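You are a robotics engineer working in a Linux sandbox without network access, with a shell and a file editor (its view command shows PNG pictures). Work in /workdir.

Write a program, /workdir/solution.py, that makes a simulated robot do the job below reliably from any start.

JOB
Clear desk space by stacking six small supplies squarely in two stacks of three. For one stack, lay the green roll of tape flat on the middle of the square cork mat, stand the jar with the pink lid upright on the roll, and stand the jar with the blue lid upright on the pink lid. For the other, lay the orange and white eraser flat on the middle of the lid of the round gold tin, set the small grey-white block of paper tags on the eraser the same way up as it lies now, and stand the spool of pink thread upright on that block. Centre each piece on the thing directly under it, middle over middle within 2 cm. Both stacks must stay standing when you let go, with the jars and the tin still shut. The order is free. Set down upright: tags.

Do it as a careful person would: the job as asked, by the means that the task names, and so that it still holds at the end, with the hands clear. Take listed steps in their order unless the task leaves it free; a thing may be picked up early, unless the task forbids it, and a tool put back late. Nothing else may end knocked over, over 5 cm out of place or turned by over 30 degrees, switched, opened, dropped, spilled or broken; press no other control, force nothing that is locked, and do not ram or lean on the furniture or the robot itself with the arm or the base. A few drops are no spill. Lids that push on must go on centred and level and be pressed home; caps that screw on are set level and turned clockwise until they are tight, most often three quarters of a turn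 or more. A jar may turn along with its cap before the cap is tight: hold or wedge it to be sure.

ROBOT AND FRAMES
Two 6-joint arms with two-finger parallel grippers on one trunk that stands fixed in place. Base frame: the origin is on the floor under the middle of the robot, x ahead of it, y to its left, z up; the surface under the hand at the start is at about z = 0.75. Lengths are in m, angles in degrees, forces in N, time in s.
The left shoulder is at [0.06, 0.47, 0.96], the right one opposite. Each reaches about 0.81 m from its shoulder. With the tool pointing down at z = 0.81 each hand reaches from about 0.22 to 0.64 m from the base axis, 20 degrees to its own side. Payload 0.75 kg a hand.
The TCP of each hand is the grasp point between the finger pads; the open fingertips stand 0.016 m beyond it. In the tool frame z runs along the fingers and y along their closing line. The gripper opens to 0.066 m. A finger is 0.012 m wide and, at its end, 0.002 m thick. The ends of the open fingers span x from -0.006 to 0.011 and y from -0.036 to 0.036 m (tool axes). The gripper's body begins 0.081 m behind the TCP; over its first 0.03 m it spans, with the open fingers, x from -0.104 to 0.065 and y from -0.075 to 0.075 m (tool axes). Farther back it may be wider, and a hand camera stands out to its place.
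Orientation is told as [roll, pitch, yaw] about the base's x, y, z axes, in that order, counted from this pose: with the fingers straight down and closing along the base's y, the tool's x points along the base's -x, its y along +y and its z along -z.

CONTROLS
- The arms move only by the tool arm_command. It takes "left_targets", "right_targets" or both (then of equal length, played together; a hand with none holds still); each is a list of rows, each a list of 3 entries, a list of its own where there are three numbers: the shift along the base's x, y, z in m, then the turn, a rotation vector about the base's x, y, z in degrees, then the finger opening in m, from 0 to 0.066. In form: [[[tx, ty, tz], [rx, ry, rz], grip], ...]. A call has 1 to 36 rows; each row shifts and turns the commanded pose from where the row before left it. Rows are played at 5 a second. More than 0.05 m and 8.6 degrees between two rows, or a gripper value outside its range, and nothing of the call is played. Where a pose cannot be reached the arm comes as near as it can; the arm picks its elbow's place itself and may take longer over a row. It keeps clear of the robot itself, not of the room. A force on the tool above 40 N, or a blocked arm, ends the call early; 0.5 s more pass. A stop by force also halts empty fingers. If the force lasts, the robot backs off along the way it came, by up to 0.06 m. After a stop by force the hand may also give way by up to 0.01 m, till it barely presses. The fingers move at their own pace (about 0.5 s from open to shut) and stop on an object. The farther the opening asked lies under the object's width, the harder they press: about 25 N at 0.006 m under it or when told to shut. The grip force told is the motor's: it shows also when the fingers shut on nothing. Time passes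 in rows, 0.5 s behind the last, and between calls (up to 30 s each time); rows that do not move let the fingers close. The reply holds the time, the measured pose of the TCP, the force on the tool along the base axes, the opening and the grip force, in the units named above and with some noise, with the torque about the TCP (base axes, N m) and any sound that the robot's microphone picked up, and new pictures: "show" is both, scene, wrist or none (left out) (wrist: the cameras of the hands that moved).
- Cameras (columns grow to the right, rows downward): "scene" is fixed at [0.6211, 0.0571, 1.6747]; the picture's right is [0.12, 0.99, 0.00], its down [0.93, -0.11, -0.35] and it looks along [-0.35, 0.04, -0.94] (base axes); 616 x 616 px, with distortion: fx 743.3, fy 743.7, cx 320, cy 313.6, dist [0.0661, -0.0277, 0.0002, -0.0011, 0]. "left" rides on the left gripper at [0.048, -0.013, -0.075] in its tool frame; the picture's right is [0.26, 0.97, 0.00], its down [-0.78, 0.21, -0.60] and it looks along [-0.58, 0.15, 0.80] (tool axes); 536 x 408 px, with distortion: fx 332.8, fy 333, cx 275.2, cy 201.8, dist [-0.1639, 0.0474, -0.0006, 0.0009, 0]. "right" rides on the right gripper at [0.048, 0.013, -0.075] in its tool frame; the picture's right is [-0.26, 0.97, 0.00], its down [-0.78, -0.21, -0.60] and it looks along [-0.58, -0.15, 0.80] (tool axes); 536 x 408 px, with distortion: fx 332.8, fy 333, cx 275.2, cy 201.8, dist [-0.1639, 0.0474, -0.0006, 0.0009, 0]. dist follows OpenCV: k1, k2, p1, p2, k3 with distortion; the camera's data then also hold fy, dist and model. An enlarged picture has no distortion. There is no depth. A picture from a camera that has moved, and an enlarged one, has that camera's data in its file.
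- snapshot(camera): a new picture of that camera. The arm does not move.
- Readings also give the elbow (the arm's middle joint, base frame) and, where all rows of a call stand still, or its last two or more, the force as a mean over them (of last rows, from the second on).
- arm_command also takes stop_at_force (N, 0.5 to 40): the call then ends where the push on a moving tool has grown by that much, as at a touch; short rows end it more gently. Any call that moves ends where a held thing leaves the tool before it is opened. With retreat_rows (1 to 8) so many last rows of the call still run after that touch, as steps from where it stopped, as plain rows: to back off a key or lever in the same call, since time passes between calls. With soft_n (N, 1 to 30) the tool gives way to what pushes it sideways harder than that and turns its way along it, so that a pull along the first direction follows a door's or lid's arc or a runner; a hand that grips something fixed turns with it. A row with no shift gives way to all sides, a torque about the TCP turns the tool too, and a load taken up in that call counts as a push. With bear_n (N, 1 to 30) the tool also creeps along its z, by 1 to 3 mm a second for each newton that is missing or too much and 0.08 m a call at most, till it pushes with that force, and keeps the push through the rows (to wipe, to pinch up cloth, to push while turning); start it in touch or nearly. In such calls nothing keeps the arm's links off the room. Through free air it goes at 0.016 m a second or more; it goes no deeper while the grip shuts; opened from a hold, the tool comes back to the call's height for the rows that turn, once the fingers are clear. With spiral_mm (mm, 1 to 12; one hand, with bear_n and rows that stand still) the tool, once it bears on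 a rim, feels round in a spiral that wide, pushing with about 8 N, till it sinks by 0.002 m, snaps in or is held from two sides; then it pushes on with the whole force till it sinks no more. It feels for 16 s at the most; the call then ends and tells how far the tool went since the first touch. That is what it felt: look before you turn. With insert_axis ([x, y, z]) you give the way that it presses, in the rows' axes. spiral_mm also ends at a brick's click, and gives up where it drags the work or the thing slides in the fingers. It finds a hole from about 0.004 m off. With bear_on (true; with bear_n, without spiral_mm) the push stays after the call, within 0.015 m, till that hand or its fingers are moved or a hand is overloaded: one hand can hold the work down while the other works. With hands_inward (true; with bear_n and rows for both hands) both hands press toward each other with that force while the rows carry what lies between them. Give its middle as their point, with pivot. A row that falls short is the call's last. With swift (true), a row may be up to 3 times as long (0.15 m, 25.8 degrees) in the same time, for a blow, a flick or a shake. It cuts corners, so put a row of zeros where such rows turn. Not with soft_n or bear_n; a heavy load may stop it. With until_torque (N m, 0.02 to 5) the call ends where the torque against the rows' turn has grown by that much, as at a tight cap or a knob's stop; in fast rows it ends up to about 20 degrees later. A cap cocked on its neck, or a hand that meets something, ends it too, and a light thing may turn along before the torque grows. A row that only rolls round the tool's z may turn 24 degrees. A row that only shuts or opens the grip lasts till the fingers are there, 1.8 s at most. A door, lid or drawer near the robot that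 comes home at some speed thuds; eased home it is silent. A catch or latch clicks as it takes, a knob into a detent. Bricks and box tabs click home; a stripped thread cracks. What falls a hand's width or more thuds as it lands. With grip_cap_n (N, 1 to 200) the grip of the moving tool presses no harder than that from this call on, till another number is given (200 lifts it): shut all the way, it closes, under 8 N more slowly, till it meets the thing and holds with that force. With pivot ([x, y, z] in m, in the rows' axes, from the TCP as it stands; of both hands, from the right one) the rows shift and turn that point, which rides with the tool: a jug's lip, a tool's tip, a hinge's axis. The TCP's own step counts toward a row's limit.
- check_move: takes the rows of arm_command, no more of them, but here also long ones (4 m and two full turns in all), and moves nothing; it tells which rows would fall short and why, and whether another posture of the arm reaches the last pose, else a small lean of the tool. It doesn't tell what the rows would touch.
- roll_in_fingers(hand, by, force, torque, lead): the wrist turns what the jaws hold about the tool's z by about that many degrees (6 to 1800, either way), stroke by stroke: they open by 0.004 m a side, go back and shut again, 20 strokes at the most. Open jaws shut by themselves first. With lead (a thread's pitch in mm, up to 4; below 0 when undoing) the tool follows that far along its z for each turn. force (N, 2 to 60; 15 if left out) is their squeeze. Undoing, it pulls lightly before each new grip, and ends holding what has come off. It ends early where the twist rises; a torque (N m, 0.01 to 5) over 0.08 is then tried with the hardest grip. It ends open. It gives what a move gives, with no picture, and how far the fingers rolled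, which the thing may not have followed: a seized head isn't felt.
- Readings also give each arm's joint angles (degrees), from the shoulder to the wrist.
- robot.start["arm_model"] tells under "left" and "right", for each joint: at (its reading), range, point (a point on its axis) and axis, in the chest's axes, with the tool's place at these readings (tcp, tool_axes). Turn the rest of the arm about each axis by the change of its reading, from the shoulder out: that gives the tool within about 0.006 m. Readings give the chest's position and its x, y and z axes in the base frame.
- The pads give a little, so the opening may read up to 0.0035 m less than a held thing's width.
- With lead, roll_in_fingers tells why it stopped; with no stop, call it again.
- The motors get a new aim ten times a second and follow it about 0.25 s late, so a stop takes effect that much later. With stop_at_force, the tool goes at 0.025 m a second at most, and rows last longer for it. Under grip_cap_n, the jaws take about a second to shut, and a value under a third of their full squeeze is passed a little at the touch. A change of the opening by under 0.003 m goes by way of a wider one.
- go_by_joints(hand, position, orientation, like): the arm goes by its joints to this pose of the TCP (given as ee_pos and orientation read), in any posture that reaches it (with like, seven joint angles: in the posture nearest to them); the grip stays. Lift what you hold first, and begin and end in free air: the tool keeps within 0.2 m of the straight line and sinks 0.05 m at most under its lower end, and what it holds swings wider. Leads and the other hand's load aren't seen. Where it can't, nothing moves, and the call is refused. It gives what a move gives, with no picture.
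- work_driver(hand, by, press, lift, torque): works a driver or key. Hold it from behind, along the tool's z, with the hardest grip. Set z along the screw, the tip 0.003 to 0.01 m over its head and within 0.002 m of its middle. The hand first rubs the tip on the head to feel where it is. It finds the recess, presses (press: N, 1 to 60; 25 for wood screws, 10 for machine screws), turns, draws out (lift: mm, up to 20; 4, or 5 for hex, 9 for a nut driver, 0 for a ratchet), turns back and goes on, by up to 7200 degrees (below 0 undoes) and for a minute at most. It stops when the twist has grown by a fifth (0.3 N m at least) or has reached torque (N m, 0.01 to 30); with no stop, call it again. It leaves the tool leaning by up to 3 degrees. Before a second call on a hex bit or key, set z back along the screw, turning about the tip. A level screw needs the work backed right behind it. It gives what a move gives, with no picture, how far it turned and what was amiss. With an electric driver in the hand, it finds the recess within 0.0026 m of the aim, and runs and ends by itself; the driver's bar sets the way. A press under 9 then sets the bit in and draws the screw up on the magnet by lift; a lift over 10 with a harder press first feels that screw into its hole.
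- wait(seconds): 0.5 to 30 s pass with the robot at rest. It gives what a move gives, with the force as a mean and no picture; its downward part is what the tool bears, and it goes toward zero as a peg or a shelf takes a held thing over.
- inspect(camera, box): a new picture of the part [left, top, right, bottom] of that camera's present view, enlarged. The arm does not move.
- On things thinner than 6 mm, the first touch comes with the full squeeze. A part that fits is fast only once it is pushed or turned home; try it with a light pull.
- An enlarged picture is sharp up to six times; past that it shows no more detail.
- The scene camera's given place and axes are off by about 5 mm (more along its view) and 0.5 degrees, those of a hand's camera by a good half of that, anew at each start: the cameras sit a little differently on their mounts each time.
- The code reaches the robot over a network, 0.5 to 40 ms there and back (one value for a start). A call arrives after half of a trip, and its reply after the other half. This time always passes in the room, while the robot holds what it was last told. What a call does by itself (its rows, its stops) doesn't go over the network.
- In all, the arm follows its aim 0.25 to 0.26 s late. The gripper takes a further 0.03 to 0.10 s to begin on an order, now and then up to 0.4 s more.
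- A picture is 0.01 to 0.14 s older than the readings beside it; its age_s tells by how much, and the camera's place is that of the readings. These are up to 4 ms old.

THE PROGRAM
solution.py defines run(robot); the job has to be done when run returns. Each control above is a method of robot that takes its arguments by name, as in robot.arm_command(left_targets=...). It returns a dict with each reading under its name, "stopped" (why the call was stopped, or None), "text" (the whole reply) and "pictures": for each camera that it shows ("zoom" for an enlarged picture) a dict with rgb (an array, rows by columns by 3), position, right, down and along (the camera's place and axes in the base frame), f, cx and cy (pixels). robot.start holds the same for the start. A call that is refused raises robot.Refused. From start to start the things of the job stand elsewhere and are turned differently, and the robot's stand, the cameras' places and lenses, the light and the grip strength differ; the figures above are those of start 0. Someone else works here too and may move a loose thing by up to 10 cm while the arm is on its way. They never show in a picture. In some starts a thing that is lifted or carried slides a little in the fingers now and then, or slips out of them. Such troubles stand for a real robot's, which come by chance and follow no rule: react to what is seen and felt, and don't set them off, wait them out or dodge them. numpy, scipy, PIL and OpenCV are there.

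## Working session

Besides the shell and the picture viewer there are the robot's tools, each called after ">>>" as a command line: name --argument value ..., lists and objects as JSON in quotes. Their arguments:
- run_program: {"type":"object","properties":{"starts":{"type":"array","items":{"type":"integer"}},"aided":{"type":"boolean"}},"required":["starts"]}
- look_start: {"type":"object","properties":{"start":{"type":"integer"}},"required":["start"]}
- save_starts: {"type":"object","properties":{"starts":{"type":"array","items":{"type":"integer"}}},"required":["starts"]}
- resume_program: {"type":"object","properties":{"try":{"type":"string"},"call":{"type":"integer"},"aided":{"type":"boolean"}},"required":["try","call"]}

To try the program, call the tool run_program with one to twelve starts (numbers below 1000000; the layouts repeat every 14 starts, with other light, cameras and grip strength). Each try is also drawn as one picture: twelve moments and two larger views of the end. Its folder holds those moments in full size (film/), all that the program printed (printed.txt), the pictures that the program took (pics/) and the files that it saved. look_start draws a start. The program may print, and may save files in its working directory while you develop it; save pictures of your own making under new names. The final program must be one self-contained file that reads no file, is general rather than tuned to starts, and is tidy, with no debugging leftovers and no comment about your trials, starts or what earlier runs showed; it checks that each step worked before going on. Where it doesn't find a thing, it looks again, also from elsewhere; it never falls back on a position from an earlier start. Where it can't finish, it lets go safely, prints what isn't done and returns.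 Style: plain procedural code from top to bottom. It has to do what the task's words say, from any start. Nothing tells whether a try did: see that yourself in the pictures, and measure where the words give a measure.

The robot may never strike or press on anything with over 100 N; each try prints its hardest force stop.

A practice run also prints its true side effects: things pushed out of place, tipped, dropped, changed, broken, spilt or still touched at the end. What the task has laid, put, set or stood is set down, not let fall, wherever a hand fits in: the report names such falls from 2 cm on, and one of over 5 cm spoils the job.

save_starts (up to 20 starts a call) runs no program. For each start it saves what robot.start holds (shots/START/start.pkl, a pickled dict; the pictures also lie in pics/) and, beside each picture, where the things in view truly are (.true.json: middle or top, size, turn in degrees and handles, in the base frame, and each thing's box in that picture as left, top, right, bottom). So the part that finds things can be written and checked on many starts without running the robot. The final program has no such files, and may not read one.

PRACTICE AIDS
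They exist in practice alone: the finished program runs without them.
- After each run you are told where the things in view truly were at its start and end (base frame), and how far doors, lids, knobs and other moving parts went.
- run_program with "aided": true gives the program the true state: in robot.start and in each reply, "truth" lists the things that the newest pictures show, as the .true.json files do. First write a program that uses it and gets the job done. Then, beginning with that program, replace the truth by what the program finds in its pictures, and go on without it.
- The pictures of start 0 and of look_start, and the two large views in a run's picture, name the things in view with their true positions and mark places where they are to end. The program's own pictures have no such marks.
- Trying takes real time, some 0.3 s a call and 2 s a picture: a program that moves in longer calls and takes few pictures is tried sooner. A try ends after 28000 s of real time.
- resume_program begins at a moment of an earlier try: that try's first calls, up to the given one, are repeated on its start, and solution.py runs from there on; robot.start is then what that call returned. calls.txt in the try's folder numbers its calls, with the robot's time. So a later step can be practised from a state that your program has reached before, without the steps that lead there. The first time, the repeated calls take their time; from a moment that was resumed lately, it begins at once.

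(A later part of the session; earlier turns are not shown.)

```bash
cd /workdir/dev && cat src/50_plan.py src/60_survey.py
```

```text
# ---------------------------------------------------------------- planning

REACH = 0.585  # the farthest that the wrist is sent from the shoulder
WRIST = np.array([0, 0, -0.2])
TOO_MUCH = 100  # the cost of what can't be done

# Where the fingertips meet in the thing's frame, and how wide the thing is there. The roll is taken by its wall.
GRIPS = {"tape": ((0, 0.024, 0.006), 0.014), "pink jar": ((0, 0, 0.043), 0.056), "blue jar": ((0, 0, 0.035), 0.048),
         "eraser": ((0, 0, 0.0045), 0.022), "tags": ((0, 0, 0.009), 0.022), "spool": ((0, 0, 0.022), 0.024)}
LEANS = (0, 10, 20, 30, 40)  # of the tool from the thing's upright axis
RIGHTING_LEANS = (47, 55, 62, 90, -47, -55, -62, -90)

FINGER_SURFACE = np.concatenate([np.linspace(FINGER[a], FINGER[b], count)
                                 for a, b, count in ((1, 0, 8), (0, 7, 6), (2, 8, 8), (3, 5, 10), (3, 6, 16))])
BODY_SURFACE = np.array(
    [(x, y, -0.075) for x in np.linspace(-0.035, 0.035, 4) for y in np.linspace(-0.078, 0.078, 9)]
    + [(x, y, z) for x in np.linspace(-0.112, 0.068, 10) for y in (-0.03, 0, 0.03) for z in (-0.075, -0.135)]
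    + [(x, y, z) for x in (-0.04, 0.04) for y in (-0.04, 0.04) for z in (-0.17, -0.21)])
REAR_CORNERS = np.array([(0.022, 0.053, -0.09), (0.022, -0.053, -0.09), (0.022, 0, -0.14)])


def hand_surface(opening):
    return np.concatenate([finger_points(FINGER_SURFACE, opening, side) for side in (-1, 1)] + [BODY_SURFACE])


def at_each(poses, points):
    return np.einsum("nij,pj->npi", poses[:, :3, :3], points) + poses[:, None, :3, 3]


def gaps_to(things, points):
    """For each thing, the least distance of each set of points from it."""
    return np.array([distance_to(name, pose, points).min(-1) for name, pose in things.items()]
                    + [np.ones(points.shape[:-2])])


def posture_costs(arm, tools):
    """A cost for each tool pose: of stretching, leaning, twisting, nearing the trunk and repeating a failure."""
    stretch = tools[:, :3, :3] @ WRIST + tools[:, :3, 3] - arm["points"][1]
    length, outward = np.linalg.norm(stretch, axis=1), unit(stretch * [1, 1, 0])
    twist = np.arccos(np.clip((tools[:, :3, 1] * np.cross(UP, outward)).sum(1), -1, 1))
    lean = np.degrees(np.arccos(np.clip(-tools[:, 2, 2], -1, 1)))
    slope = np.arcsin(stretch[:, 2] / length) - np.arccos(np.minimum(length / (REACH + 0.02), 1))
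    forearm = outward * np.cos(slope)[:, None] + UP * np.sin(slope)[:, None]
    bend = (np.cross(forearm, tools[:, :3, 2]) * np.cross(UP, outward)).sum(1)
    failed = sum(ramp(np.linalg.norm((tools - tool) * [1, 1, 1, 10], axis=(1, 2)), 0.8, 0.2)
                 for tool in arm["failures"])
    barred = ((length > REACH) | (length < 0.18) | (twist > 2.2) | (bend < 0.17) | (lean > 63)
              | (np.abs(tools[:, 2, 1]) > 0.05) | (tools[:, 1, 1] < -0.95))
    return (TOO_MUCH * barred + 3 * ramp(length, REACH - 0.07, REACH) ** 2 + 1.5 * twist ** 2 + (lean / 35) ** 2
            + 3 * ramp(bend, 0.4, 0.17) + 8 * ramp(at_each(tools, REAR_CORNERS)[..., 0].min(1), 0.2, 0.17) + 3 * failed)


def awkwardness(arm, tools, opening, things):
    """The posture costs, with those of coming near the things, the desk and whatever stands behind the things."""
    costs = posture_costs(arm, tools)
    possible = costs < TOO_MUCH
    points = at_each(tools[possible], hand_surface(opening))
    gaps = gaps_to(things, points)
    beyond = points[..., 0].max(1) - max(pose[0, 3] for pose in things.values())
    costs[possible] += ((2 * ramp(gaps, 0.02, 0) + 20 * ramp(gaps, 0.005, -0.003) + 50 * (gaps < -0.004)).sum(0)
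                        + 6 * ramp(beyond, 0.06, 0.12) + 40 * ramp(beyond, 0.12, 0.2)
                        + TOO_MUCH * ramp(points[:, -len(BODY_SURFACE):, 2].min(1), DESK_Z + 0.008, DESK_Z))
    return costs


def spins(name):
    """The turns about its upright axis that leave the thing's shape as it is."""
    return np.array([pose_of(0, about("z", angle)) for angle in range(0, 360, 15 if is_round(name) else 180)])


def grips(name, upright):
    """The ways to hold the thing: (cost, the tool's pose in the thing's frame, the poses to take it at, opening)."""
    point, width = GRIPS[name]
    sides = (-1, 1) if point[1] else (1,)
    slides = (0,) if is_round(name) else (0, -0.01, 0.01)
    rooms = [(0.02, 0), (0.01, 0)] + ([] if is_round(name) else [(0.044, 0.015), (0.044, -0.015)])
    for lean, side, slide, (spare, aside) in itertools.product(LEANS if upright else RIGHTING_LEANS, sides, slides, rooms):
        deeper = np.sin(np.radians(lean)) * np.array([0.003, 0, 0.003] if upright else [0.005, 0, 0])
        place = np.multiply(point, [1, side, 1]) + [slide, 0, 0] + deeper
        grip = pose_of(place, about("y", -lean) @ FINGERS_DOWN) @ pose_of(-PINCH)
        cost = (lean / 14) ** 2 * bool(point[1]) + 150 * abs(slide) + 3 * (spare < 0.02) + 400 * abs(aside)
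        yield cost, grip, spins(name) @ shifted(grip, [0, aside, 0]), min(width + spare, FULL_OPENING)


def plans_for(arm, things, name, goals, later):
    """The ways for this arm to bring the thing to one of the goals, each with its later cost: (cost, plan).

    In a plan, take is the tool's pose in the thing's present frame, and leave the tool's pose at the goal.
    """
    others = without(things, name)
    for cost, grip, takes, opening in grips(name, is_upright(things[name])):
        taking = awkwardness(arm, things[name] @ takes, opening, others)
        leaving = awkwardness(arm, goals @ grip, opening, others) + later
        for i, j in itertools.product(np.argsort(taking)[:5], np.argsort(leaving)[:4]):
            plan = dict(arm=arm, opening=opening, take=takes[i], leave=goals[j] @ grip, goal=goals[j])
            yield cost + taking[i] + leaving[j], plan


def onward_costs(arms, others, name, poses, goals, later):
    """For each pose of the thing, the least cost of bringing it from there to one of the goals."""
    costs = []
    for arm, (cost, grip, takes, opening) in itertools.product(arms, grips(name, is_upright(poses[0]))):
        taking = awkwardness(arm, (poses[:, None] @ takes).reshape(-1, 4, 4), opening, others)
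        leaving = awkwardness(arm, goals @ grip, opening, others) + later
        costs.append(cost + taking.reshape(len(poses), -1).min(1) + leaving.min())
    return np.min(costs, axis=0)


def goals_on(things, name, support):
    """The poses in which the thing sits rightly on its support. The tags lie along the eraser."""
    angles = heading(things[support]) + np.array([0, 180]) if name == "tags" else range(0, 360, 15)
    return np.array([pose_of(top_of(support, things[support]), about("z", angle)) for angle in angles])


def poses_on_desk(desk, others, name, upright):
    """Poses of the thing at free spots between the desk's two corners, and a cost for the lack of room at each."""
    places = itertools.product(*[np.arange(low + 0.02, high, 0.04) for low, high in zip(*desk)])
    angles = (0,) if upright and is_round(name) else range(0, 360, 30)
    poses = np.array([pose_of((x, y, 0), about("z", angle)) @ resting_pose(name, DESK_Z, upright)
                      for (x, y), angle in itertools.product(places, angles)])
    room = gaps_to(others, at_each(poses, MODELS[name]["hull"])).min(0)
    return poses, 8 * ramp(room, 0.05, 0.01) + TOO_MUCH * (room < 0.008)


def reaches(robot, arm, tool):
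    """Asks the robot whether the arm can come down to this pose, with a little room toward its trunk."""
    angles = arm["angles"]
    command, rows = forward(arm, angles + arm["lag"])[0], []
    stops = [tool_pose(arm), shifted(tool, UP * 0.1), shifted(tool, UP * 0.03), tool, shifted(tool, [-0.005, 0, 0])]
    for start, goal in zip(stops, stops[1:]):
        for pose in path_between(start, goal, 0.1):
            angles = angles_for(arm, pose, angles, arm["errors"])
        previous, command = command, forward(arm, angles)[0]
        step = step_between(previous, command)
        rows.append([step[:3].tolist(), np.degrees(step[3:]).tolist(), arm["opening"]])
    return not cut_short(robot.check_move(**{arm["hand"] + "_targets": rows}))


def choose_plan(robot, arms, things, name, goals, later, limit):
    """The easiest plan under the limit that an arm can carry out, with the other arm parked; else None."""
    answers = {}
    for cost, plan in sorted((each for arm in arms for each in plans_for(arm, things, name, goals, later)), key=first):
        if cost >= limit or len(answers) > 60:
            break
        park(robot, next(arm for arm in arms if arm is not plan["arm"]), things)
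        for tool in (things[name] @ plan["take"], plan["leave"]):
            key = (plan["arm"]["hand"], *tool.round(3).flat)
            if key not in answers:
                answers[key] = reaches(robot, plan["arm"], tool)
            if not answers[key]:
                break
        else:
            return plan
    return None


def plan_transfer(robot, arms, desk, things, name, support):
    """A plan that brings the thing onto the support, or to a stop on the desk from which that is easier.

    Without a support, the plan only clears the thing away.
    """
    others = without(things, name)
    poses, costs = poses_on_desk(desk, others, name, True)
    turns = spins(name) if is_round(name) else np.eye(4)[None]
    stops = (poses[:, None] @ turns).reshape(-1, 4, 4)
    if not support:
        return choose_plan(robot, arms, things, name, stops, costs.repeat(len(turns)), TOO_MUCH)
    goals = goals_on(things, name, support)
    plan = choose_plan(robot, arms, things, name, goals, 0, 25) if is_upright(things[name]) else None
    if plan:
        return plan
    later = (costs + onward_costs(arms, others, name, poses, goals, 0)).repeat(len(turns))
    if is_upright(things[name]):
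        goals, later = np.r_[goals, stops], np.r_[np.zeros(len(goals)), later + 10]
    else:
        poses, costs = poses_on_desk(desk, others, name, False)
        costs += onward_costs(arms, others, name, poses, stops, later) + 10
        goals, later = np.r_[stops, poses], np.r_[later, costs]
    return choose_plan(robot, arms, things, name, goals, later, TOO_MUCH)


def way_is_clear(arm, things, poses, margin):
    surface = hand_surface(max(arm["width"], arm["opening"]))
    if arm["held"]:
        surface = np.r_[surface, to_world(in_hand(arm), MODELS[arm["held"]]["hull"])]
    points = at_each(np.array(poses), surface)
    return min(gaps_to(things, points).min(), points[..., 2].min() - DESK_Z) > margin


def travel(robot, arm, things, goal, floor=DESK_Z):
    """Moves the tool to the goal, across no lower than the floor and high enough to clear every thing."""
    start = tool_pose(arm)
    for height in np.arange(floor, DESK_Z + 0.3, 0.01):
        ends = [at_height(pose, max(height, pose[2, 3])) for pose in (start, goal)]
        if way_is_clear(arm, things, path_between(*ends, 0.02), 0.012):
            break
    stops = [ends[0]] * int(height > start[2, 3] + 0.002) + [ends[1]] * int(height > goal[2, 3] + 0.002) + [goal]
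    return all(move(robot, arm, stop) for stop in stops)


def lookout(arm, x, y, angle, height=0.23):
    """A pose with the fingers down: at x, at y toward the arm's own side, and turned toward the other side."""
    return pose_of((x, arm["side"] * y, DESK_Z + height), about("z", -arm["side"] * angle) @ FINGERS_DOWN)


def park(robot, arm, things):
    """Takes the hand to the side, out of the way of the scene camera and the other arm."""
    goal = lookout(arm, 0.28, 0.53, 0, 0.3)
    for _ in range(3):
        if np.linalg.norm((tool_pose(arm) - goal)[:3, 3]) > 0.05:
            travel(robot, arm, things, goal, DESK_Z + 0.2)
    arm["opening"] = FULL_OPENING


def viewpoint(view, arm, things, support, above):
    """A tool pose near the one above the support from which the hand camera sees it past the held thing."""
    tools = np.array([shifted(above, shift + UP * rise) for shift in level_shifts(0.075, 0.025) for rise in (0, 0.025)])
    choices = [(-np.inf, above)]
    for tool, cost in zip(tools, awkwardness(arm, tools, arm["width"], things)):
        if cost < TOO_MUCH and way_is_clear(arm, things, [tool], 0.014):
            camera = dict(view, pose=tool @ arm["mount"])
            shape = outline(camera, support, things[support], things)
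            share = pixel_values(view["free"], project(camera, shape["edges"])).sum() / shape["whole"]
            away = np.linalg.norm((tool - above)[:3, 3] * [1, 1, 2])
            choices.append((min(share, 0.8) - 3 * away - 0.05 * cost, tool))
    return max(choices, key=first)[1]


# ---------------------------------------------------------------- finding the things

SAFE_HEIGHT = DESK_Z + 0.13  # of an empty tool, over anything that stands on the desk by itself
SURE = 0.62  # the least likeness at which a thing counts as found in a new place
CERTAIN = 0.8  # the likeness from which on no other place is tried
MOST_OFF_CENTRE = 0.014
LOOKOUTS = ((0.3, 0.24, 35), (0.38, 0.17, 85), (0.28, 0.36, 70), (0.27, 0.1, 85), (0.27, 0.36, 0), (0.42, 0.38, 75))


def get_bearings(robot, arm, things):
    """Learns the arm's errors afresh from two wide views of the things."""
    arm.update(errors=np.zeros(len(ERROR_SPREAD)), doubt=np.diag(ERROR_SPREAD ** 2), last_look=None)
    views = 0
    for place in LOOKOUTS:
        if views < 2 and travel(robot, arm, things, lookout(arm, *place), SAFE_HEIGHT):
            look(robot, arm, things)
            views += arm["last_look"] is arm["angles"]
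    park(robot, arm, things)


def off_centre(name, pose, support, base):
    """How far the thing's middle lies from that of the support on whose top it lies; infinite if it isn't so high."""
    if abs(span_of(name, pose)[0] - span_of(support, base)[1]) > 0.002 or not is_upright(base):
        return np.inf
    return np.hypot(*(middle_of(name, pose) - middle_of(support, base))[:2])


def rests_on(things, name, support):
    """Whether the thing stands upright and centred on the support."""
    return (name in things and support in things and is_upright(things[name])
            and off_centre(name, things[name], support, things[support]) < MOST_OFF_CENTRE)


def bearers_of(name, pose, things):
    """The things on whose top the thing lies, centred or not."""
    return [other for other, base in without(things, name).items() if off_centre(name, pose, other, base) < 0.02
            or off_centre(name, pose, other, base) < 0.12
            and distance_to(other, base, np.r_[middle_of(name, pose)[:2], top_of(other, base)[2]]) < 0.004]


def is_borne(name, pose, things):
    return span_of(name, pose)[0] < DESK_Z + 0.002 or bool(bearers_of(name, pose, things))


def resting_poses(name, things):
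    """The ways in which the thing may rest: upright on the desk or its stack, or fallen over if it is tall."""
    stack = next(stack for stack in STACKS if name in stack)
    below = stack[:stack.index(name)]
    levels = [DESK_Z] + [DESK_Z + HEIGHT["mat"]] * bool(below)
    tops = [top_of(other, things[other])[2] for other in below if other in things and other != "mat"]
    return ([resting_pose(name, level, True) for level in levels + tops]
            + [resting_pose(name, level, False) for level in levels if HEIGHT[name] > 0.04])


def right_way_round(view, name, pose):
    """A fallen thing's pose or its reverse, whichever the picture bears out; None if it doesn't tell.

    A jar's beads and label show on one side of its lid, and the spool has a hole in its top end.
    """
    if is_upright(pose):
        return pose
    span = HEIGHT[name] + (0 if name == "spool" else PARTS[name][-1]["low"])
    poses = [pose, pose @ pose_of(UP * span, about("y", 180))]
    if name != "spool":
        busy = np.abs(edge_map(view, 1.0)) * (1 - cv2.blur(colour_map(view, "gold"), (5, 5)))
        body = np.concatenate([level_shifts(0.014, 0.002) + UP * z for z in np.arange(0.006, 0.04, 0.002)])
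        return max(poses, key=lambda each: pixel_values(busy, project(view, to_world(each, body))).mean())
    facing = pose[:3, 2] @ unit(view["pose"][:3, 3] - middle_of(name, pose))
    near, far = poses if facing > 0 else poses[::-1]
    middle, around = (project(view, to_world(near, level_shifts(size, 0.001) + UP * span)) for size in (0.002, 0.008))
    if abs(facing) < 0.45 or not pixel_values(view["free"], around).all():
        return None
    grey = view["image"].mean(2)
    return near if pixel_values(grey, middle).min() < 0.8 * np.median(pixel_values(grey, around)) else far


def close_up(robot, scene, name, pose, things):
    """Checks a place in an enlarged scene picture: (how surely the thing is there, its pose, that picture)."""
    middle = middle_of(name, pose)
    half = (0.14 if name == "mat" else 0.095) * pixels_per_metre(scene, middle)
    centre = np.clip(project(scene, middle), half, np.array(scene["free"].shape[::-1]) - 10 - half)
    box = [int(edge) for edge in np.r_[centre - half, centre + half]]
    view = view_of(robot.inspect(camera="scene", box=box)["pictures"]["zoom"])
    pose = best_shift(view, name, pose, level_shifts(0.012, 0.001), 0.001, things)[1]
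    return (*rated(view, name, pose, things, 0.003), view)


def plausible(pose, expected):
    """From 0.6 to 1: things lie within the hands' reach, or near where they last were."""
    near = 0 if expected is None else ramp(np.hypot(*(pose - expected)[:2, 3]), 0.2, 0.12)
    return 0.6 + 0.4 * max(ramp(np.hypot(*pose[:2, 3]), 0.68, 0.6), near)


def find(robot, view, name, expected, things, enlarge):
    """The best place at which the picture, or with enlarge a close-up of it, shows the thing: (sureness, pose)."""
    best = (0.0, None)
    for resting in resting_poses(name, things):
        found = [(sureness * plausible(pose, expected), pose) for sureness, pose in search(view, name, resting, things)
                 if sureness > 0.3 and is_borne(name, pose, things)]
        for sureness, pose in sorted(found, key=first, reverse=True)[:5]:
            shown = view
            if enlarge:
                sureness, pose, shown = close_up(robot, view, name, pose, things)
                sureness *= plausible(pose, expected)
            pose = right_way_round(shown, name, pose)
            if pose is not None:
                best = max(best, (sureness, pose), key=first)
            if best[0] > CERTAIN:
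                return best
    return best


def scan_scene(robot, expected):
    """The things that the scene camera shows, each sought first where it is expected.

    A piece that is hidden in a stack is taken to be there as long as the piece on it is.
    """
    scene, things, doubtful = view_of(robot.snapshot(camera="scene")["pictures"]["scene"]), {}, {}
    for stack in STACKS:
        for name, above in zip(stack[::-1], (None,) + stack[::-1]):
            if name != stack[0] and above in things and rests_on(expected, above, name):
                things[name] = shifted(expected[name], (things[above] - expected[above])[:3, 3])
            elif name in expected:
                doubtful[name] = close_up(robot, scene, name, expected[name], things)[:2]
                if doubtful[name][0] > SURE:
                    things[name] = doubtful[name][1]
    for name in PARTS:
        if name not in things:
            sureness, pose = doubtful.get(name, (0.0, None))
            sureness, pose = max((sureness + SURE - SEEN, pose),
                                 find(robot, scene, name, expected.get(name), things, True), key=first)
            if sureness > SURE:
                things[name] = pose
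    return things


def survey(robot, arms, expected):
    """Finds the things with the scene camera, and with the hand cameras those that it doesn't show."""
    for arm in arms:
        park(robot, arm, expected)
    things = scan_scene(robot, {name: pose for name, pose in expected.items() if is_borne(name, pose, expected)})
    for arm in arms[::-1]:
        for place in LOOKOUTS:
            missing = [name for name in PARTS if name not in things]
            if missing and travel(robot, arm, {**expected, **things}, lookout(arm, *place), SAFE_HEIGHT):
                view = look(robot, arm, things)
                for name in missing:
                    sureness, pose = find(robot, view, name, expected.get(name), things, False)
                    if sureness > SURE:
                        things[name] = pose
        park(robot, arm, things)
    return things
```

```bash
cd /workdir/dev && cat src/70_steps.py; cat t1.py; cat build.sh; cat drop.py; cat lib.py; cat trace.py
```

```text
# ---------------------------------------------------------------- the job

HOVER = 0.02  # how high a held thing hangs over what it leaves or comes to
MOST_TURNS = 8  # at one piece


def is_holding(arm):
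    return abs(arm["width"] + 0.0015 - GRIPS[arm["held"]][1]) < 0.006


def rise_to_clear(name, pose, tool):
    """How far the tool has to rise for its fingertips to be level with the thing's top."""
    return span_of(name, pose)[1] - to_world(tool, PINCH)[2]


def let_go(robot, arm):
    """Opens the fingers gently and lifts them clear of what they held."""
    name, tool = arm["held"], tool_pose(arm)
    rise = rise_to_clear(name, tool @ in_hand(arm), tool)
    unload(robot, arm)
    set_fingers(robot, arm, arm["width"] + 0.005)
    set_fingers(robot, arm, arm["width"] + 0.012)
    arm["held"] = None
    move(robot, arm, shifted(tool, UP * (rise + 0.02)), 0.012)


def pick(robot, arm, things, name, plan):
    """Takes the thing, looking at it on the way down. Tells whether it is in the hand."""
    take, arm["opening"] = plan["take"], FULL_OPENING
    just_over = rise_to_clear(name, things[name], things[name] @ take) + 0.012
    backed_off = shifted(things[name] @ take @ pose_of(-0.06 * UP), UP * just_over)
    if not travel(robot, arm, things, backed_off, SAFE_HEIGHT):
        return False
    for rise, tolerance in ((just_over, 0.002), (0, 0.0014), (0, 0.002)):
        if not spot(look(robot, arm, things), things, name):
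            return False
        goal, arm["opening"] = shifted(things[name] @ take, UP * rise), plan["opening"]
        if not rise and not settle(robot, arm, at_height(goal, tool_pose(arm)[2, 3]), 0.002):
            return False
        if not settle(robot, arm, goal, tolerance):
            return False
    set_fingers(robot, arm, 0, rows=3)
    view, tool = hand_view(robot, arm), tool_pose(arm)
    aside = to_local(tool, middle_of(name, things[name]))[1]
    things[name] = shifted(things[name], (GRIPS[name][0][1] * np.sign(aside) - aside) * tool[:3, 1] * [1, 1, 0])
    spot(view, things, name, 0.004)
    arm.update(held=name, as_taken=inverse(tool) @ things[name], slide=np.zeros(6),
               marks=marks_on(view, name, things[name]))
    if not is_holding(arm):
        let_go(robot, arm)
        return False
    del things[name]
    return True


def tool_for(arm, leave, goal):
    """The tool pose near leave that puts the held thing, as it sits in the fingers, level at the goal's place."""
    held = leave @ in_hand(arm)
    rotation = Rotation.align_vectors([goal[:3, 2]], [held[:3, 2]])[0].as_matrix() @ held[:3, :3]
    if not is_round(arm["held"]):
        rotation = about("z", (heading(goal) - heading(rotation) + 90) % 180 - 90) @ rotation
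    return pose_of(goal[:3, 3], rotation) @ inverse(in_hand(arm))


def lower_to_touch(robot, arm, goal, leeway=0.006):
    """Lowers the tool in small steps till it sinks no more. Tells whether that was near the goal's height."""
    stalls = 0
    for _ in range(60):
        height = tool_pose(arm)[2, 3]
        if height < goal[2, 3] - leeway or not move(robot, arm, at_height(goal, height - 0.002)):
            return False
        stalls = stalls + 1 if height - tool_pose(arm)[2, 3] < 0.0007 else 0
        if stalls >= (2 if height < goal[2, 3] + 0.003 else 4):
            return height < goal[2, 3] + leeway
    return False


def place(robot, arm, things, support, plan):
    """Carries the held thing to its goal, on the support or on the desk, and sets it down there."""
    name, goal = arm["held"], plan["goal"]
    if not move(robot, arm, shifted(tool_pose(arm), UP * HOVER), 0.012) or not is_holding(arm):
        return False
    view = look(robot, arm, things)
    if support:
        on_support = inverse(things[support]) @ goal
        above = shifted(tool_for(arm, plan["leave"], goal), UP * HOVER)
        if not travel(robot, arm, things, viewpoint(view, arm, things, support, above)):
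            return False
        if not spot(look(robot, arm, things), things, support):
            return False
        goal = things[support] @ on_support
    if not travel(robot, arm, things, shifted(tool_for(arm, plan["leave"], goal), UP * HOVER)):
        return False
    for _ in range(2):
        view = look(robot, arm, things)
        if not is_holding(arm) or support and is_gone(view, things, support):
            return False
        goal = things[support] @ on_support if support else goal
        tool = tool_for(arm, plan["leave"], goal)
        if not settle(robot, arm, shifted(tool, UP * 0.007)):
            return False
    if not lower_to_touch(robot, arm, tool):
        return False
    let_go(robot, arm)
    things[name] = goal
    travel(robot, arm, things, tool_pose(arm) @ pose_of(-0.02 * UP))
    view = look(robot, arm, things)
    return spot(view, things, name) and not (support and is_gone(view, things, support))


def put_back(robot, arm, things, origin):
    """Sets what the hand still holds down where it came from."""
    name, tool = arm["held"], origin @ inverse(in_hand(arm))
    if arm["width"] > 0.004:
        if not travel(robot, arm, things, shifted(tool, UP * HOVER)):
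            tool = at_height(tool_pose(arm), tool[2, 3])
    if arm["width"] > 0.004:
        lower_to_touch(robot, arm, tool)
        let_go(robot, arm)
        things[name] = origin
    arm["held"] = None


def transfer(robot, arms, desk, things, name, support):
    """Brings the thing onto the support, or one step nearer to that. Tells whether the step worked."""
    plan = plan_transfer(robot, arms, desk, things, name, support)
    if plan is None:
        return False
    arm, origin = plan["arm"], things[name]
    if not pick(robot, arm, things, name, plan):
        arm["failures"].append(origin @ plan["take"])
        return False
    if not place(robot, arm, things, support if bearers_of(name, plan["goal"], things) else None, plan):
        arm["failures"].append(plan["leave"])
        if arm["held"]:
            put_back(robot, arm, things, origin)
        return False
    return True


def next_piece(things, stack):
    """The lowest piece of the stack that isn't in place, with its support; None if the stack is done."""
    return next(((name, support) for support, name in zip(stack, stack[1:]) if not rests_on(things, name, support)), None)


def topmost_on(things, name):
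    """The thing that has to be lifted first to get at this one."""
    loads = [other for other in things if name in bearers_of(other, things[other], things)]
    return topmost_on(things, loads[0]) if loads else name


def build_stacks(robot, arms, things):
    """Stacks piece after piece, and surveys the desk anew whenever a step fails and when all seems done."""
    places = np.array([pose[:2, 3] for pose in things.values()])
    desk, turns, failures = (places.min(0), places.max(0)), dict.fromkeys(PARTS, 0), 0
    for arm in arms:
        get_bearings(robot, arm, things)
    while True:
        steps = [step for step in (next_piece(things, stack) for stack in STACKS) if step and turns[step[0]] < MOST_TURNS]
        if not steps:
            return
        name, support = steps[0]
        found = name in things and support in things
        turns[name] += 1 if found else 4
        if found and topmost_on(things, name) != name:
            name, support = topmost_on(things, name), None
        worked = found and transfer(robot, arms, desk, things, name, support)
        failures = 0 if worked else failures + 1
        if not worked or not any(next_piece(things, stack) for stack in STACKS):
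            surveyed = survey(robot, arms, things)
            things.clear()
            things.update(surveyed)
        if failures == 2:
            for arm in arms:
                get_bearings(robot, arm, things)


def run(robot):
    arms, things = [arm_of(robot.start, hand) for hand in ("left", "right")], {}
    try:
        for arm in arms:
            park(robot, arm, things)
            arm["mount"] = camera_mount([robot.start, hold_still(robot, arm, show="wrist")], arm["hand"])
        things = survey(robot, arms, things)
        if things:
            build_stacks(robot, arms, things)
    except robot.Refused as refusal:
        print(f"Stopped, because the robot refused a call: {refusal}")
    for arm in arms:
        if arm["held"]:
            lower_to_touch(robot, arm, at_height(tool_pose(arm), DESK_Z + 0.025))
            let_go(robot, arm)
        park(robot, arm, things)
    for stack in STACKS:
        undone = [f"the {name} is not on the {support}" for support, name in zip(stack, stack[1:])
                  if not rests_on(things, name, support)]
        print(f"Not done: {', '.join(undone)}." if undone else f"The stack on the {stack[0]} stands.")
from lib import *
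pt=lambda p:'%s%s'%((p[:3,3]*1000).round(),Rotation.from_matrix(p[:3,:3]@FINGERS_DOWN).as_euler('xyz',degrees=True).round())
import lib
lib.reaches=lambda *a: True; lib.park=lambda *a: None
for run,name,n0 in (('009_start15','blue jar',102),('009_start7','spool',261)):
    R,PF=load_run(run); V=[]; S=[r for r in R if r[0]=='survey']; T=without([r[2] for r in S if r[1]>n0][0],name)
    n=[r[1] for r in R if r[0]=='call' and r[2]=='snapshot' and r[1]>n0][0]; V.append((n,view_of(loadpic(PF[n]))))
    arms={}
    for kind,k,v,TT,arm in views_of(run):
        if kind=='hand': arms[arm['hand']]=arm
        if kind=='hand' and n<k<n+35: V.append((k,v))
    for k,v in V:
        t=time.time(); s,p=find(None,v,name,None,T,False)
        print(k,'%.2f'%s,None if p is None else (middle_of(name,p)*1000,p[:3,2]),'%.1fs'%(time.time()-t))
        if s>0.62: P=p
    pl=np.array([p[:2,3] for p in S[0][2].values()]); desk=(pl.min(0),pl.max(0)); m=middle_of(name,P)
    for a in range(0,360,60):
        T[name]=nudged(P,np.r_[0,0,0,0,0,np.radians(a)],m); t=time.time()
        p=plan_transfer(None,list(arms.values()),desk,T,name,'pink jar' if 'jar' in name else 'tags')
        print(T[name][:3,2],p and (p['arm']['hand'],pt(T[name]@p['take']),pt(p['leave']),p['goal'][:3,2]),'%.1fs'%(time.time()-t))
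#!/bin/bash
cd /workdir/dev
if [ "$1" = final ]; then cat src/*.py > ../solution.py
elif [ "$1" = drop ]; then (cat src/*.py trace.py; echo "_NAMES = $2; _TIP = $3"; cat drop.py) > ../solution.py
else cat src/*.py trace.py > ../solution.py; fi
wc -l ../solution.py
# ======== dev: drops one thing on purpose, to practise the recovery ========
_RNG = np.random.default_rng(int(1e3 * _tm.time()) % 100000 + _os.getpid()); _DROP = [str(_RNG.choice(_NAMES))]
@_wrap('place')
def _(f, robot, arm, things, support, plan):
    if arm['held'] not in _DROP: return f(robot, arm, things, support, plan)
    name = _DROP.pop(); t = tool_pose(arm); h = _RNG.uniform(0.035, 0.05); lean = np.degrees(np.arccos(-t[2, 2].clip(-1, 1)))
    move(robot, arm, shifted(t, UP * h), 0.012)
    tip = _TIP * (-1 if lean > 12 else 1); yaw = _RNG.uniform(-40, 40)
    g = pose_of(t[:3, 3] + UP * h + [0.03 * (t[0, 3] < 0.33), 0, 0], about('z', yaw) @ turn(-t[:3, 1] * np.radians(tip)) @ t[:3, :3])
    move(robot, arm, g); move(robot, arm, shifted(g, -UP * (h - 0.018))); set_fingers(robot, arm, 0.066); move(robot, arm, shifted(g, UP * 0.06)); set_fingers(robot, arm, 0)
    print('DROPPED', name, 'at call', _N[0]); _log('DROPPED', name); return False
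import glob,pickle,json,sys,time
sys.path.insert(0,'/workdir/dev')
for _f in sorted(glob.glob('/workdir/dev/src/*.py')): exec(compile(open(_f).read(),_f,'exec'))
from mont import mont
np.set_printoptions(suppress=True,precision=2,linewidth=200)
TN={'mat':'cork drying mat','tape':'insulating tape','pink jar':'pearl bead jar','blue jar':'bugle bead jar','tin':'gold candle tin','eraser':'eraser','tags':'price tag pad','spool':'thread spool'}
def truth_of(lst):
    T={t['name']:t for t in lst if 'centre' in t and 'size' in t}
    if 'candle tin lid' in T and 'gold candle tin' not in T: T['gold candle tin']=dict(T['candle tin lid'],foot_top_z=[0.75,0])
    return {n:pose_of(T[k]['centre'][:2]+[T[k]['foot_top_z'][0]],about('z',T[k]['yaw'])) for n,k in TN.items() if k in T}
def truth_start(s):
    l=[]
    for k in (s%14,s%14+14):
        for c in ('scene','left','right'): l+=json.load(open(f'/workdir/shots/{k}/pics/000_{c}.true.json'))['things']
    return truth_of(l)
def draw(view,things,sc=1,text=''):
    im=view['image'][:,:,::-1].copy(); im[~view['free']]=im[~view['free']]*0.7+[40,0,0]
    im=cv2.resize(im.clip(0,255).astype(np.uint8),None,fx=sc,fy=sc,interpolation=cv2.INTER_CUBIC)
    for n,p in things.items():
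        for u in (project(view,outline(view,n,p,things)['edges'])+.5)*sc-.5:
            if abs(u).max()<5000: cv2.circle(im,tuple(np.round(u*16).astype(int)),12,(255,255,0),-1,cv2.LINE_AA,4)
    cv2.putText(im,text,(5,18),0,0.55,(0,255,255),1)
    return im
def loadpic(f):
    p=json.load(open(f[:-4]+'.json')); p['rgb']=cv2.imread(f)[:,:,::-1]; return p
def load_run(name):
    run=sorted(glob.glob('/workdir/runs/'+name))[-1]; R=pickle.load(open(run+'/rec.pkl','rb'))
    fs=sorted([f for f in glob.glob(run+'/pics/*.png') if '/000_' not in f],key=lambda f:int(f.split('/')[-1].split('_')[0]))
    ns=[r[1] for r in R if r[0]=='call' and (r[2] in ('snapshot','inspect') or r[3].get('show'))]
    if len(fs)!=len(ns): print('pic count mismatch',len(fs),len(ns))
    return R,dict(zip(ns,fs))
def views_of(run):
    """(kind, call, view, things, arm) of every look and good close-up of a run"""
    R,PF=load_run(run)
    for r in R:
        if r[0]=='look':
            arm=r[4]; v=view_of(loadpic(PF[r[1]])); tool=tool_pose(arm); v['pose']=tool@arm['mount']
            for corners, side in itertools.product((FINGER, KNUCKLE), (-1, 1)):
                mask_out(v, to_world(tool, finger_points(corners, arm["width"], side)))
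            if arm['held']: mask_out(v, to_world(tool @ in_hand(arm), MODELS[arm["held"]]["hull"]))
            yield 'hand',r[1],v,dict(r[5]),arm
        if r[0]=='close':
            yield 'zoom',r[1],view_of(loadpic(PF[r[1]])),{**r[4],r[2]:r[5][1]},r[2]
def runs(pat): return [p.split('/')[-1] for p in sorted(glob.glob('/workdir/runs/'+pat)) if glob.glob(p+'/rec.pkl')]
def look_before(run,n,C={}):
    """view, arm, things as they were just before register at this call"""
    if run not in C: C[run]=load_run(run)
    R,PF=C[run]; r=[r for r in R if r[0]=='look' and r[1]==n][0]
    import copy; arm=copy.deepcopy(r[2]); v=view_of(loadpic(PF[n])); tool=tool_pose(arm); v['pose']=tool@arm['mount']
    for corners, side in itertools.product((FINGER, KNUCKLE), (-1, 1)):
        mask_out(v, to_world(tool, finger_points(corners, arm["width"], side)))
    return v,arm,dict(r[3])
_ih=in_hand
def in_hand(arm): return arm['in_hand'] if 'in_hand' in arm else _ih(arm)


# ======== dev tracing ========
import pickle as _pk, copy as _cp, time as _tm, traceback as _tb, os as _os
np.set_printoptions(suppress=True, precision=1, linewidth=200)
_F = open('trace.txt', 'w'); _REC = []; _N = [0]; _T = [0.0]; _LAST = {}
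def _log(*a):
    print('%3d %5.1f' % (_N[0], _T[0]), *a, file=_F); _F.flush()
def _ps(p):
    return '%s%s' % (p[:3, 3] * 1000, Rotation.from_matrix(p[:3, :3]).as_euler('xyz', degrees=True))
def _pt(p):
    return _ps(p @ pose_of(0, FINGERS_DOWN))
def _st(s):
    return '%s%s' % (s[:3] * 1000, np.degrees(s[3:]))
class _Robot:
    def __init__(s, r): s._r = r; s.start = r.start; s.Refused = r.Refused
    def __getattr__(s, k):
        f = getattr(s._r, k)
        def g(**kw):
            _N[0] += 1
            r = f(**kw); _T[0] = r.get('time_s', _T[0]); _LAST['r'] = r
            _REC.append(('call', _N[0], k, kw, {a: b for a, b in r.items() if a != 'pictures'}))
            if r.get('stopped') or ('short' in r['text'] and k != 'check_move') or 'sound' in r['text'] or 'hear' in r['text']:
                _log('!! REPLY', r.get('stopped'), '|', ' / '.join(l for l in r['text'].split('\n') if not l.startswith(('left_', 'right_', 'chest', 'time_s')))[:400])
            return r
        return g
def _wrap(name):
    def deco(h):
        f = globals()[name]
        globals()[name] = lambda *a, **k: h(f, *a, **k)
    return deco
@_wrap('move')
def _(f, robot, arm, goal, *a, **k):
    before = {x: _cp.deepcopy(arm[x]) for x in ('angles', 'lag', 'errors', 'held')}
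    ok = f(robot, arm, goal, *a, **k)
    _REC.append(('move', _N[0], arm['hand'], before, goal, a, {x: _cp.deepcopy(arm[x]) for x in ('angles', 'lag')}, ok))
    _log('    mv', arm['hand'][0], _pt(goal), 'miss', _st(step_between(goal, tool_pose(arm))), 'F', _LAST['r'][arm['hand'] + '_contact_force'], '' if ok else 'STOPPED')
    return ok
@_wrap('set_fingers')
def _(f, robot, arm, *a, **k):
    f(robot, arm, *a, **k); _log('   fingers %.1f -> %.1f' % (arm['opening'] * 1000, arm['width'] * 1000), _LAST['r'][arm['hand'] + '_grip_force'], _pt(tool_pose(arm)))
@_wrap('look')
def _(f, robot, arm, things, *a, **k):
    a0, t0 = _cp.deepcopy(arm), dict(things); c = _tm.process_time()
    view = f(robot, arm, things, *a, **k); seen = None
    a0.update(angles=arm['angles'], width=arm['width'])
    _REC.append(('look', _N[0], a0, t0, _cp.deepcopy(arm), dict(things), seen))
    _log('  LOOK', arm['hand'][0], 'corr', _st(step_between(tool_pose(a0), tool_pose(arm))),
         ' '.join('%s:%.2f%s' % (n[:4], likeness(view, n, things[n], things)[0], (things[n] - t0[n])[:2, 3] * 1000) for n in in_sight(view, things) if n in t0),
         ('HELD %s' % _st(arm['slide'])) if arm['held'] else '', '%.1fs' % (_tm.process_time() - c))
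    return view
@_wrap('spot')
def _(f, view, things, name, *a):
    p = things[name]; r = f(view, things, name, *a)
    _REC.append(('spot', _N[0], name, view['pose'], dict(things), r))
    _log('  spot', name, r, '%.2f %.2f' % likeness(view, name, things[name], things), _st(step_between(p, things[name]))); return r
@_wrap('close_up')
def _(f, robot, scene, name, pose, things):
    r = f(robot, scene, name, pose, things); _REC.append(('close', _N[0], name, pose, dict(things), r[:2]))
    _log('  close_up', name, '%.2f' % r[0], _ps(r[1])); return r
@_wrap('survey')
def _(f, *a):
    _log('SURVEY'); r = f(*a); _REC.append(('survey', _N[0], dict(r))); _log('SURVEY missing', [n for n in PARTS if n not in r]); return r
@_wrap('choose_plan')
def _(f, robot, arms, things, name, *a):
    r = f(robot, arms, things, name, *a)
    _log(' plan', name, *([r['arm']['hand'], _pt(things[name] @ r['take']), _pt(r['leave']), r['opening']] if r else ['NONE'])); return r
for _n in ('pick', 'place', 'lower_to_touch'):
    def _h(f, *a, _n=_n, **k):
        r = f(*a, **k); _log(' ' + _n, 'ok' if r else 'FAILED'); return r
    _wrap(_n)(_h)
@_wrap('transfer')
def _(f, robot, arms, desk, things, name, support):
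    _log('TRANSFER', name); r = f(robot, arms, desk, things, name, support)
    _log('TRANSFER', name, 'ok' if r else 'FAILED', (things[name] - things[support])[:3, 3] * 1000 if name in things and support in things else '')
    if not r: print('failed', name, 'at call', _N[0])
    return r
@_wrap('run')
def _(f, robot):
    try: f(_Robot(robot))
    except Exception: _log(_tb.format_exc()); print(_tb.format_exc()[-900:])
    _pk.dump(_REC, open('rec.pkl', 'wb')); print('calls', _N[0], 'cpu %.0f' % _tm.process_time())
```

```bash
cd /workdir/dev && cp ../solution.py /tmp/solution_009.py && ./build.sh && python3 -c "import ast;ast.parse(open('/workdir/solution.py').read())"; ls /workdir/runs | tail -12
```

```text
1491 ../solution.py
007_start8
008_start12
009_start12
009_start13
009_start15
009_start16
009_start17
009_start18
009_start19
009_start4
009_start5
009_start7
```

>>> run_program --starts '[7,13,15,5]' --aided true

```text
start 7: the program ran to its end; ended at 348 s after 240 calls; force stops 0; side effects: none; picture: runs/010_start7/film.png
truly, at the start (base frame, m): insulating tape middle [0.266, 0.306, 0.759], turned 124.0 degrees; cork drying mat top [0.408, 0.246, 0.755], turned 90.0 degrees; pearl bead jar middle [0.458, 0.075, 0.788], turned -90.0 degrees; bugle bead jar middle [0.358, 0.075, 0.783], turned -90.0 degrees; pearl bead jar lid middle [0.458, 0.075, 0.823], turned -90.0 degrees; eraser middle [0.237, 0.093, 0.756], turned -90.0 degrees; candle tin lid middle [0.427, -0.075, 0.774], turned -90.0 degrees; price tag pad middle [0.342, -0.228, 0.762], turned -90.0 degrees; thread spool middle [0.281, 0.207, 0.771], turned 71.0 degrees; ring light middle [0.591, 0.214, 0.955], turned -90.0 degrees; bugle bead jar lid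 middle [0.358, 0.075, 0.813], turned -90.0 degrees; cork drying mat middle [0.408, 0.246, 0.753], turned 90.0 degrees; gold candle tin middle [0.427, -0.075, 0.765], turned -90.0 degrees; ring light key middle [0.567, 0.22, 0.772], slid to -0.0 (shut 0.0, open 0.002); wide glue brush middle [0.565, 0.032, 0.756], turned -86.0 degrees; brush water cup middle [0.705, 0.212, 0.793], turned -90.0 degrees
truly, at the end (base frame, m): insulating tape middle [0.408, 0.245, 0.765], turned 122.0 degrees; pearl bead jar middle [0.411, 0.245, 0.813], turned -74.0 degrees; bugle bead jar middle [0.411, 0.244, 0.888], turned -89.0 degrees; pearl bead jar lid middle [0.411, 0.245, 0.848], turned -74.0 degrees; eraser middle [0.429, -0.073, 0.79], turned -119.0 degrees; candle tin lid middle [0.428, -0.075, 0.774], turned -90.0 degrees; price tag pad middle [0.428, -0.074, 0.808], turned -118.0 degrees; thread spool middle [0.429, -0.074, 0.841], turned -9.0 degrees; bugle bead jar lid middle [0.411, 0.244, 0.918], turned -89.0 degrees; cork drying mat middle [0.408, 0.246, 0.753], turned 90.0 degrees
truly, parts that move: ring light key slides from 0 (shut) to 2 (open) mm: -0 at the start, -0 to -0 on the way, -0 at the end
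solution.py:1439: UserWarning: Gimbal lock detected. Setting third angle to zero since it is not possible to uniquely determine all angles.
  globals()[name] = lambda *a, **k: h(f, *a, **k)
failed eraser at call 153
The stack on the mat stands.
The stack on the tin stands.
calls 240 cpu 97

start 13: the program ran to its end; ended at 395 s after 262 calls; force stops 0; side effects: none; picture: runs/010_start13/film.png
truly, at the start (base frame, m): insulating tape middle [0.404, 0.348, 0.759], turned 127.0 degrees; cork drying mat top [0.538, 0.175, 0.755], turned -90.0 degrees; pearl bead jar middle [0.557, 0.025, 0.788], turned -90.0 degrees; bugle bead jar middle [0.457, 0.025, 0.783], turned -90.0 degrees; pearl bead jar lid middle [0.557, 0.025, 0.823], turned -90.0 degrees; eraser middle [0.338, -0.139, 0.756], turned -90.0 degrees; candle tin lid middle [0.528, -0.125, 0.774], turned -90.0 degrees; price tag pad middle [0.415, -0.123, 0.762], turned -90.0 degrees; thread spool middle [0.428, 0.163, 0.771], turned -3.0 degrees; bugle bead jar lid middle [0.457, 0.025, 0.813], turned -90.0 degrees; gold candle tin middle [0.528, -0.125, 0.765], turned -90.0 degrees; ring light middle [0.691, 0.164, 0.955], turned -90.0 degrees; cork drying mat middle [0.538, 0.175, 0.753], turned -90.0 degrees; wide glue brush middle [0.665, -0.018, 0.756], turned -86.0 degrees; ring light key middle [0.667, 0.17, 0.772], slid to -0.0 (shut 0.0, open 0.002)
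truly, at the end (base frame, m): insulating tape middle [0.541, 0.172, 0.765], turned 110.0 degrees; pearl bead jar middle [0.541, 0.17, 0.813], turned -89.0 degrees; bugle bead jar middle [0.541, 0.17, 0.888], turned -90.0 degrees; pearl bead jar lid middle [0.541, 0.17, 0.848], turned -89.0 degrees; eraser middle [0.531, -0.124, 0.79], turned -119.0 degrees; candle tin lid middle [0.528, -0.125, 0.774], turned -90.0 degrees; price tag pad middle [0.531, -0.123, 0.808], turned -119.0 degrees; thread spool middle [0.532, -0.124, 0.841], turned -47.0 degrees
truly, parts that move: ring light key slides from 0 (shut) to 2 (open) mm: -0 at the start, -0 to -0 on the way, -0 at the end
failed eraser at call 151
The stack on the mat stands.
The stack on the tin stands.
calls 262 cpu 101

start 15: the program ran to its end; ended at 350 s after 240 calls; force stops 0; side effects: none; picture: runs/010_start15/film.png
truly, at the start (base frame, m): insulating tape middle [0.287, 0.394, 0.759], turned -140.0 degrees; cork drying mat top [0.438, 0.225, 0.755], turned -90.0 degrees; pearl bead jar middle [0.457, 0.075, 0.788], turned -90.0 degrees; bugle bead jar middle [0.357, 0.075, 0.783], turned -90.0 degrees; pearl bead jar lid middle [0.457, 0.075, 0.823], turned -90.0 degrees; eraser middle [0.251, -0.08, 0.756], turned -90.0 degrees; candle tin lid middle [0.428, -0.075, 0.774], turned -90.0 degrees; price tag pad middle [0.322, -0.107, 0.762], turned -90.0 degrees; thread spool middle [0.29, 0.226, 0.771], turned 124.0 degrees; ring light middle [0.591, 0.214, 0.955], turned -90.0 degrees; bugle bead jar lid middle [0.357, 0.075, 0.813], turned -90.0 degrees; gold candle tin middle [0.428, -0.075, 0.765], turned -90.0 degrees; ring light key middle [0.567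, 0.22, 0.772], slid to -0.0 (shut 0.0, open 0.002); cork drying mat middle [0.438, 0.225, 0.753], turned -90.0 degrees; wide glue brush middle [0.565, 0.032, 0.756], turned -86.0 degrees; brush water cup middle [0.705, 0.212, 0.793], turned -90.0 degrees
truly, at the end (base frame, m): insulating tape middle [0.439, 0.225, 0.765], turned 167.0 degrees; pearl bead jar middle [0.44, 0.224, 0.813], turned -90.0 degrees; bugle bead jar middle [0.439, 0.225, 0.888], turned -110.0 degrees; pearl bead jar lid middle [0.44, 0.224, 0.848], turned -90.0 degrees; eraser middle [0.429, -0.076, 0.79], turned -120.0 degrees; candle tin lid middle [0.428, -0.075, 0.774], turned -90.0 degrees; price tag pad middle [0.429, -0.077, 0.808], turned -121.0 degrees; thread spool middle [0.431, -0.078, 0.841], turned 50.0 degrees; bugle bead jar lid middle [0.439, 0.225, 0.918], turned -110.0 degrees
truly, parts that move: ring light key slides from 0 (shut) to 2 (open) mm: -0 at the start, -0 to -0 on the way, -0 at the end
failed eraser at call 153
The stack on the mat stands.
The stack on the tin stands.
calls 240 cpu 90

start 5: the program ran to its end; ended at 343 s after 246 calls; force stops 0; side effects: none; picture: runs/010_start5/film.png
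truly, at the start (base frame, m): insulating tape middle [0.322, 0.262, 0.759], turned 167.0 degrees; cork drying mat top [0.488, 0.125, 0.755], turned -90.0 degrees; pearl bead jar middle [0.507, -0.025, 0.788], turned -90.0 degrees; bugle bead jar middle [0.407, -0.025, 0.783], turned -90.0 degrees; pearl bead jar lid middle [0.507, -0.025, 0.823], turned -90.0 degrees; eraser middle [0.301, -0.188, 0.756], turned -90.0 degrees; candle tin lid middle [0.477, -0.175, 0.774], turned -90.0 degrees; price tag pad middle [0.4, -0.269, 0.762], turned -90.0 degrees; thread spool middle [0.291, -0.016, 0.771], turned -57.0 degrees; bugle bead jar lid middle [0.407, -0.025, 0.813], turned -90.0 degrees; gold candle tin middle [0.477, -0.175, 0.765], turned -90.0 degrees; cork drying mat middle [0.488, 0.125, 0.753], turned -90.0 degrees; ring light middle [0.641, 0.114, 0.955], turned -90.0 degrees; ring light key middle [0.617, 0.12, 0.772], slid to -0.0 (shut 0.0, open 0.002)
truly, at the end (base frame, m): insulating tape middle [0.489, 0.124, 0.765], turned 150.0 degrees; pearl bead jar middle [0.49, 0.122, 0.813], turned -89.0 degrees; bugle bead jar middle [0.489, 0.122, 0.888], turned -75.0 degrees; pearl bead jar lid middle [0.49, 0.122, 0.848], turned -89.0 degrees; eraser middle [0.48, -0.175, 0.79], turned -120.0 degrees; candle tin lid middle [0.478, -0.175, 0.774], turned -90.0 degrees; price tag pad middle [0.481, -0.174, 0.808], turned -122.0 degrees; thread spool middle [0.481, -0.173, 0.841], turned -72.0 degrees
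truly, parts that move: ring light key slides from 0 (shut) to 2 (open) mm: -0 at the start, -0 to -0 on the way, -0 at the end
failed eraser at call 165
The stack on the mat stands.
The stack on the tin stands.
calls 246 cpu 89
```

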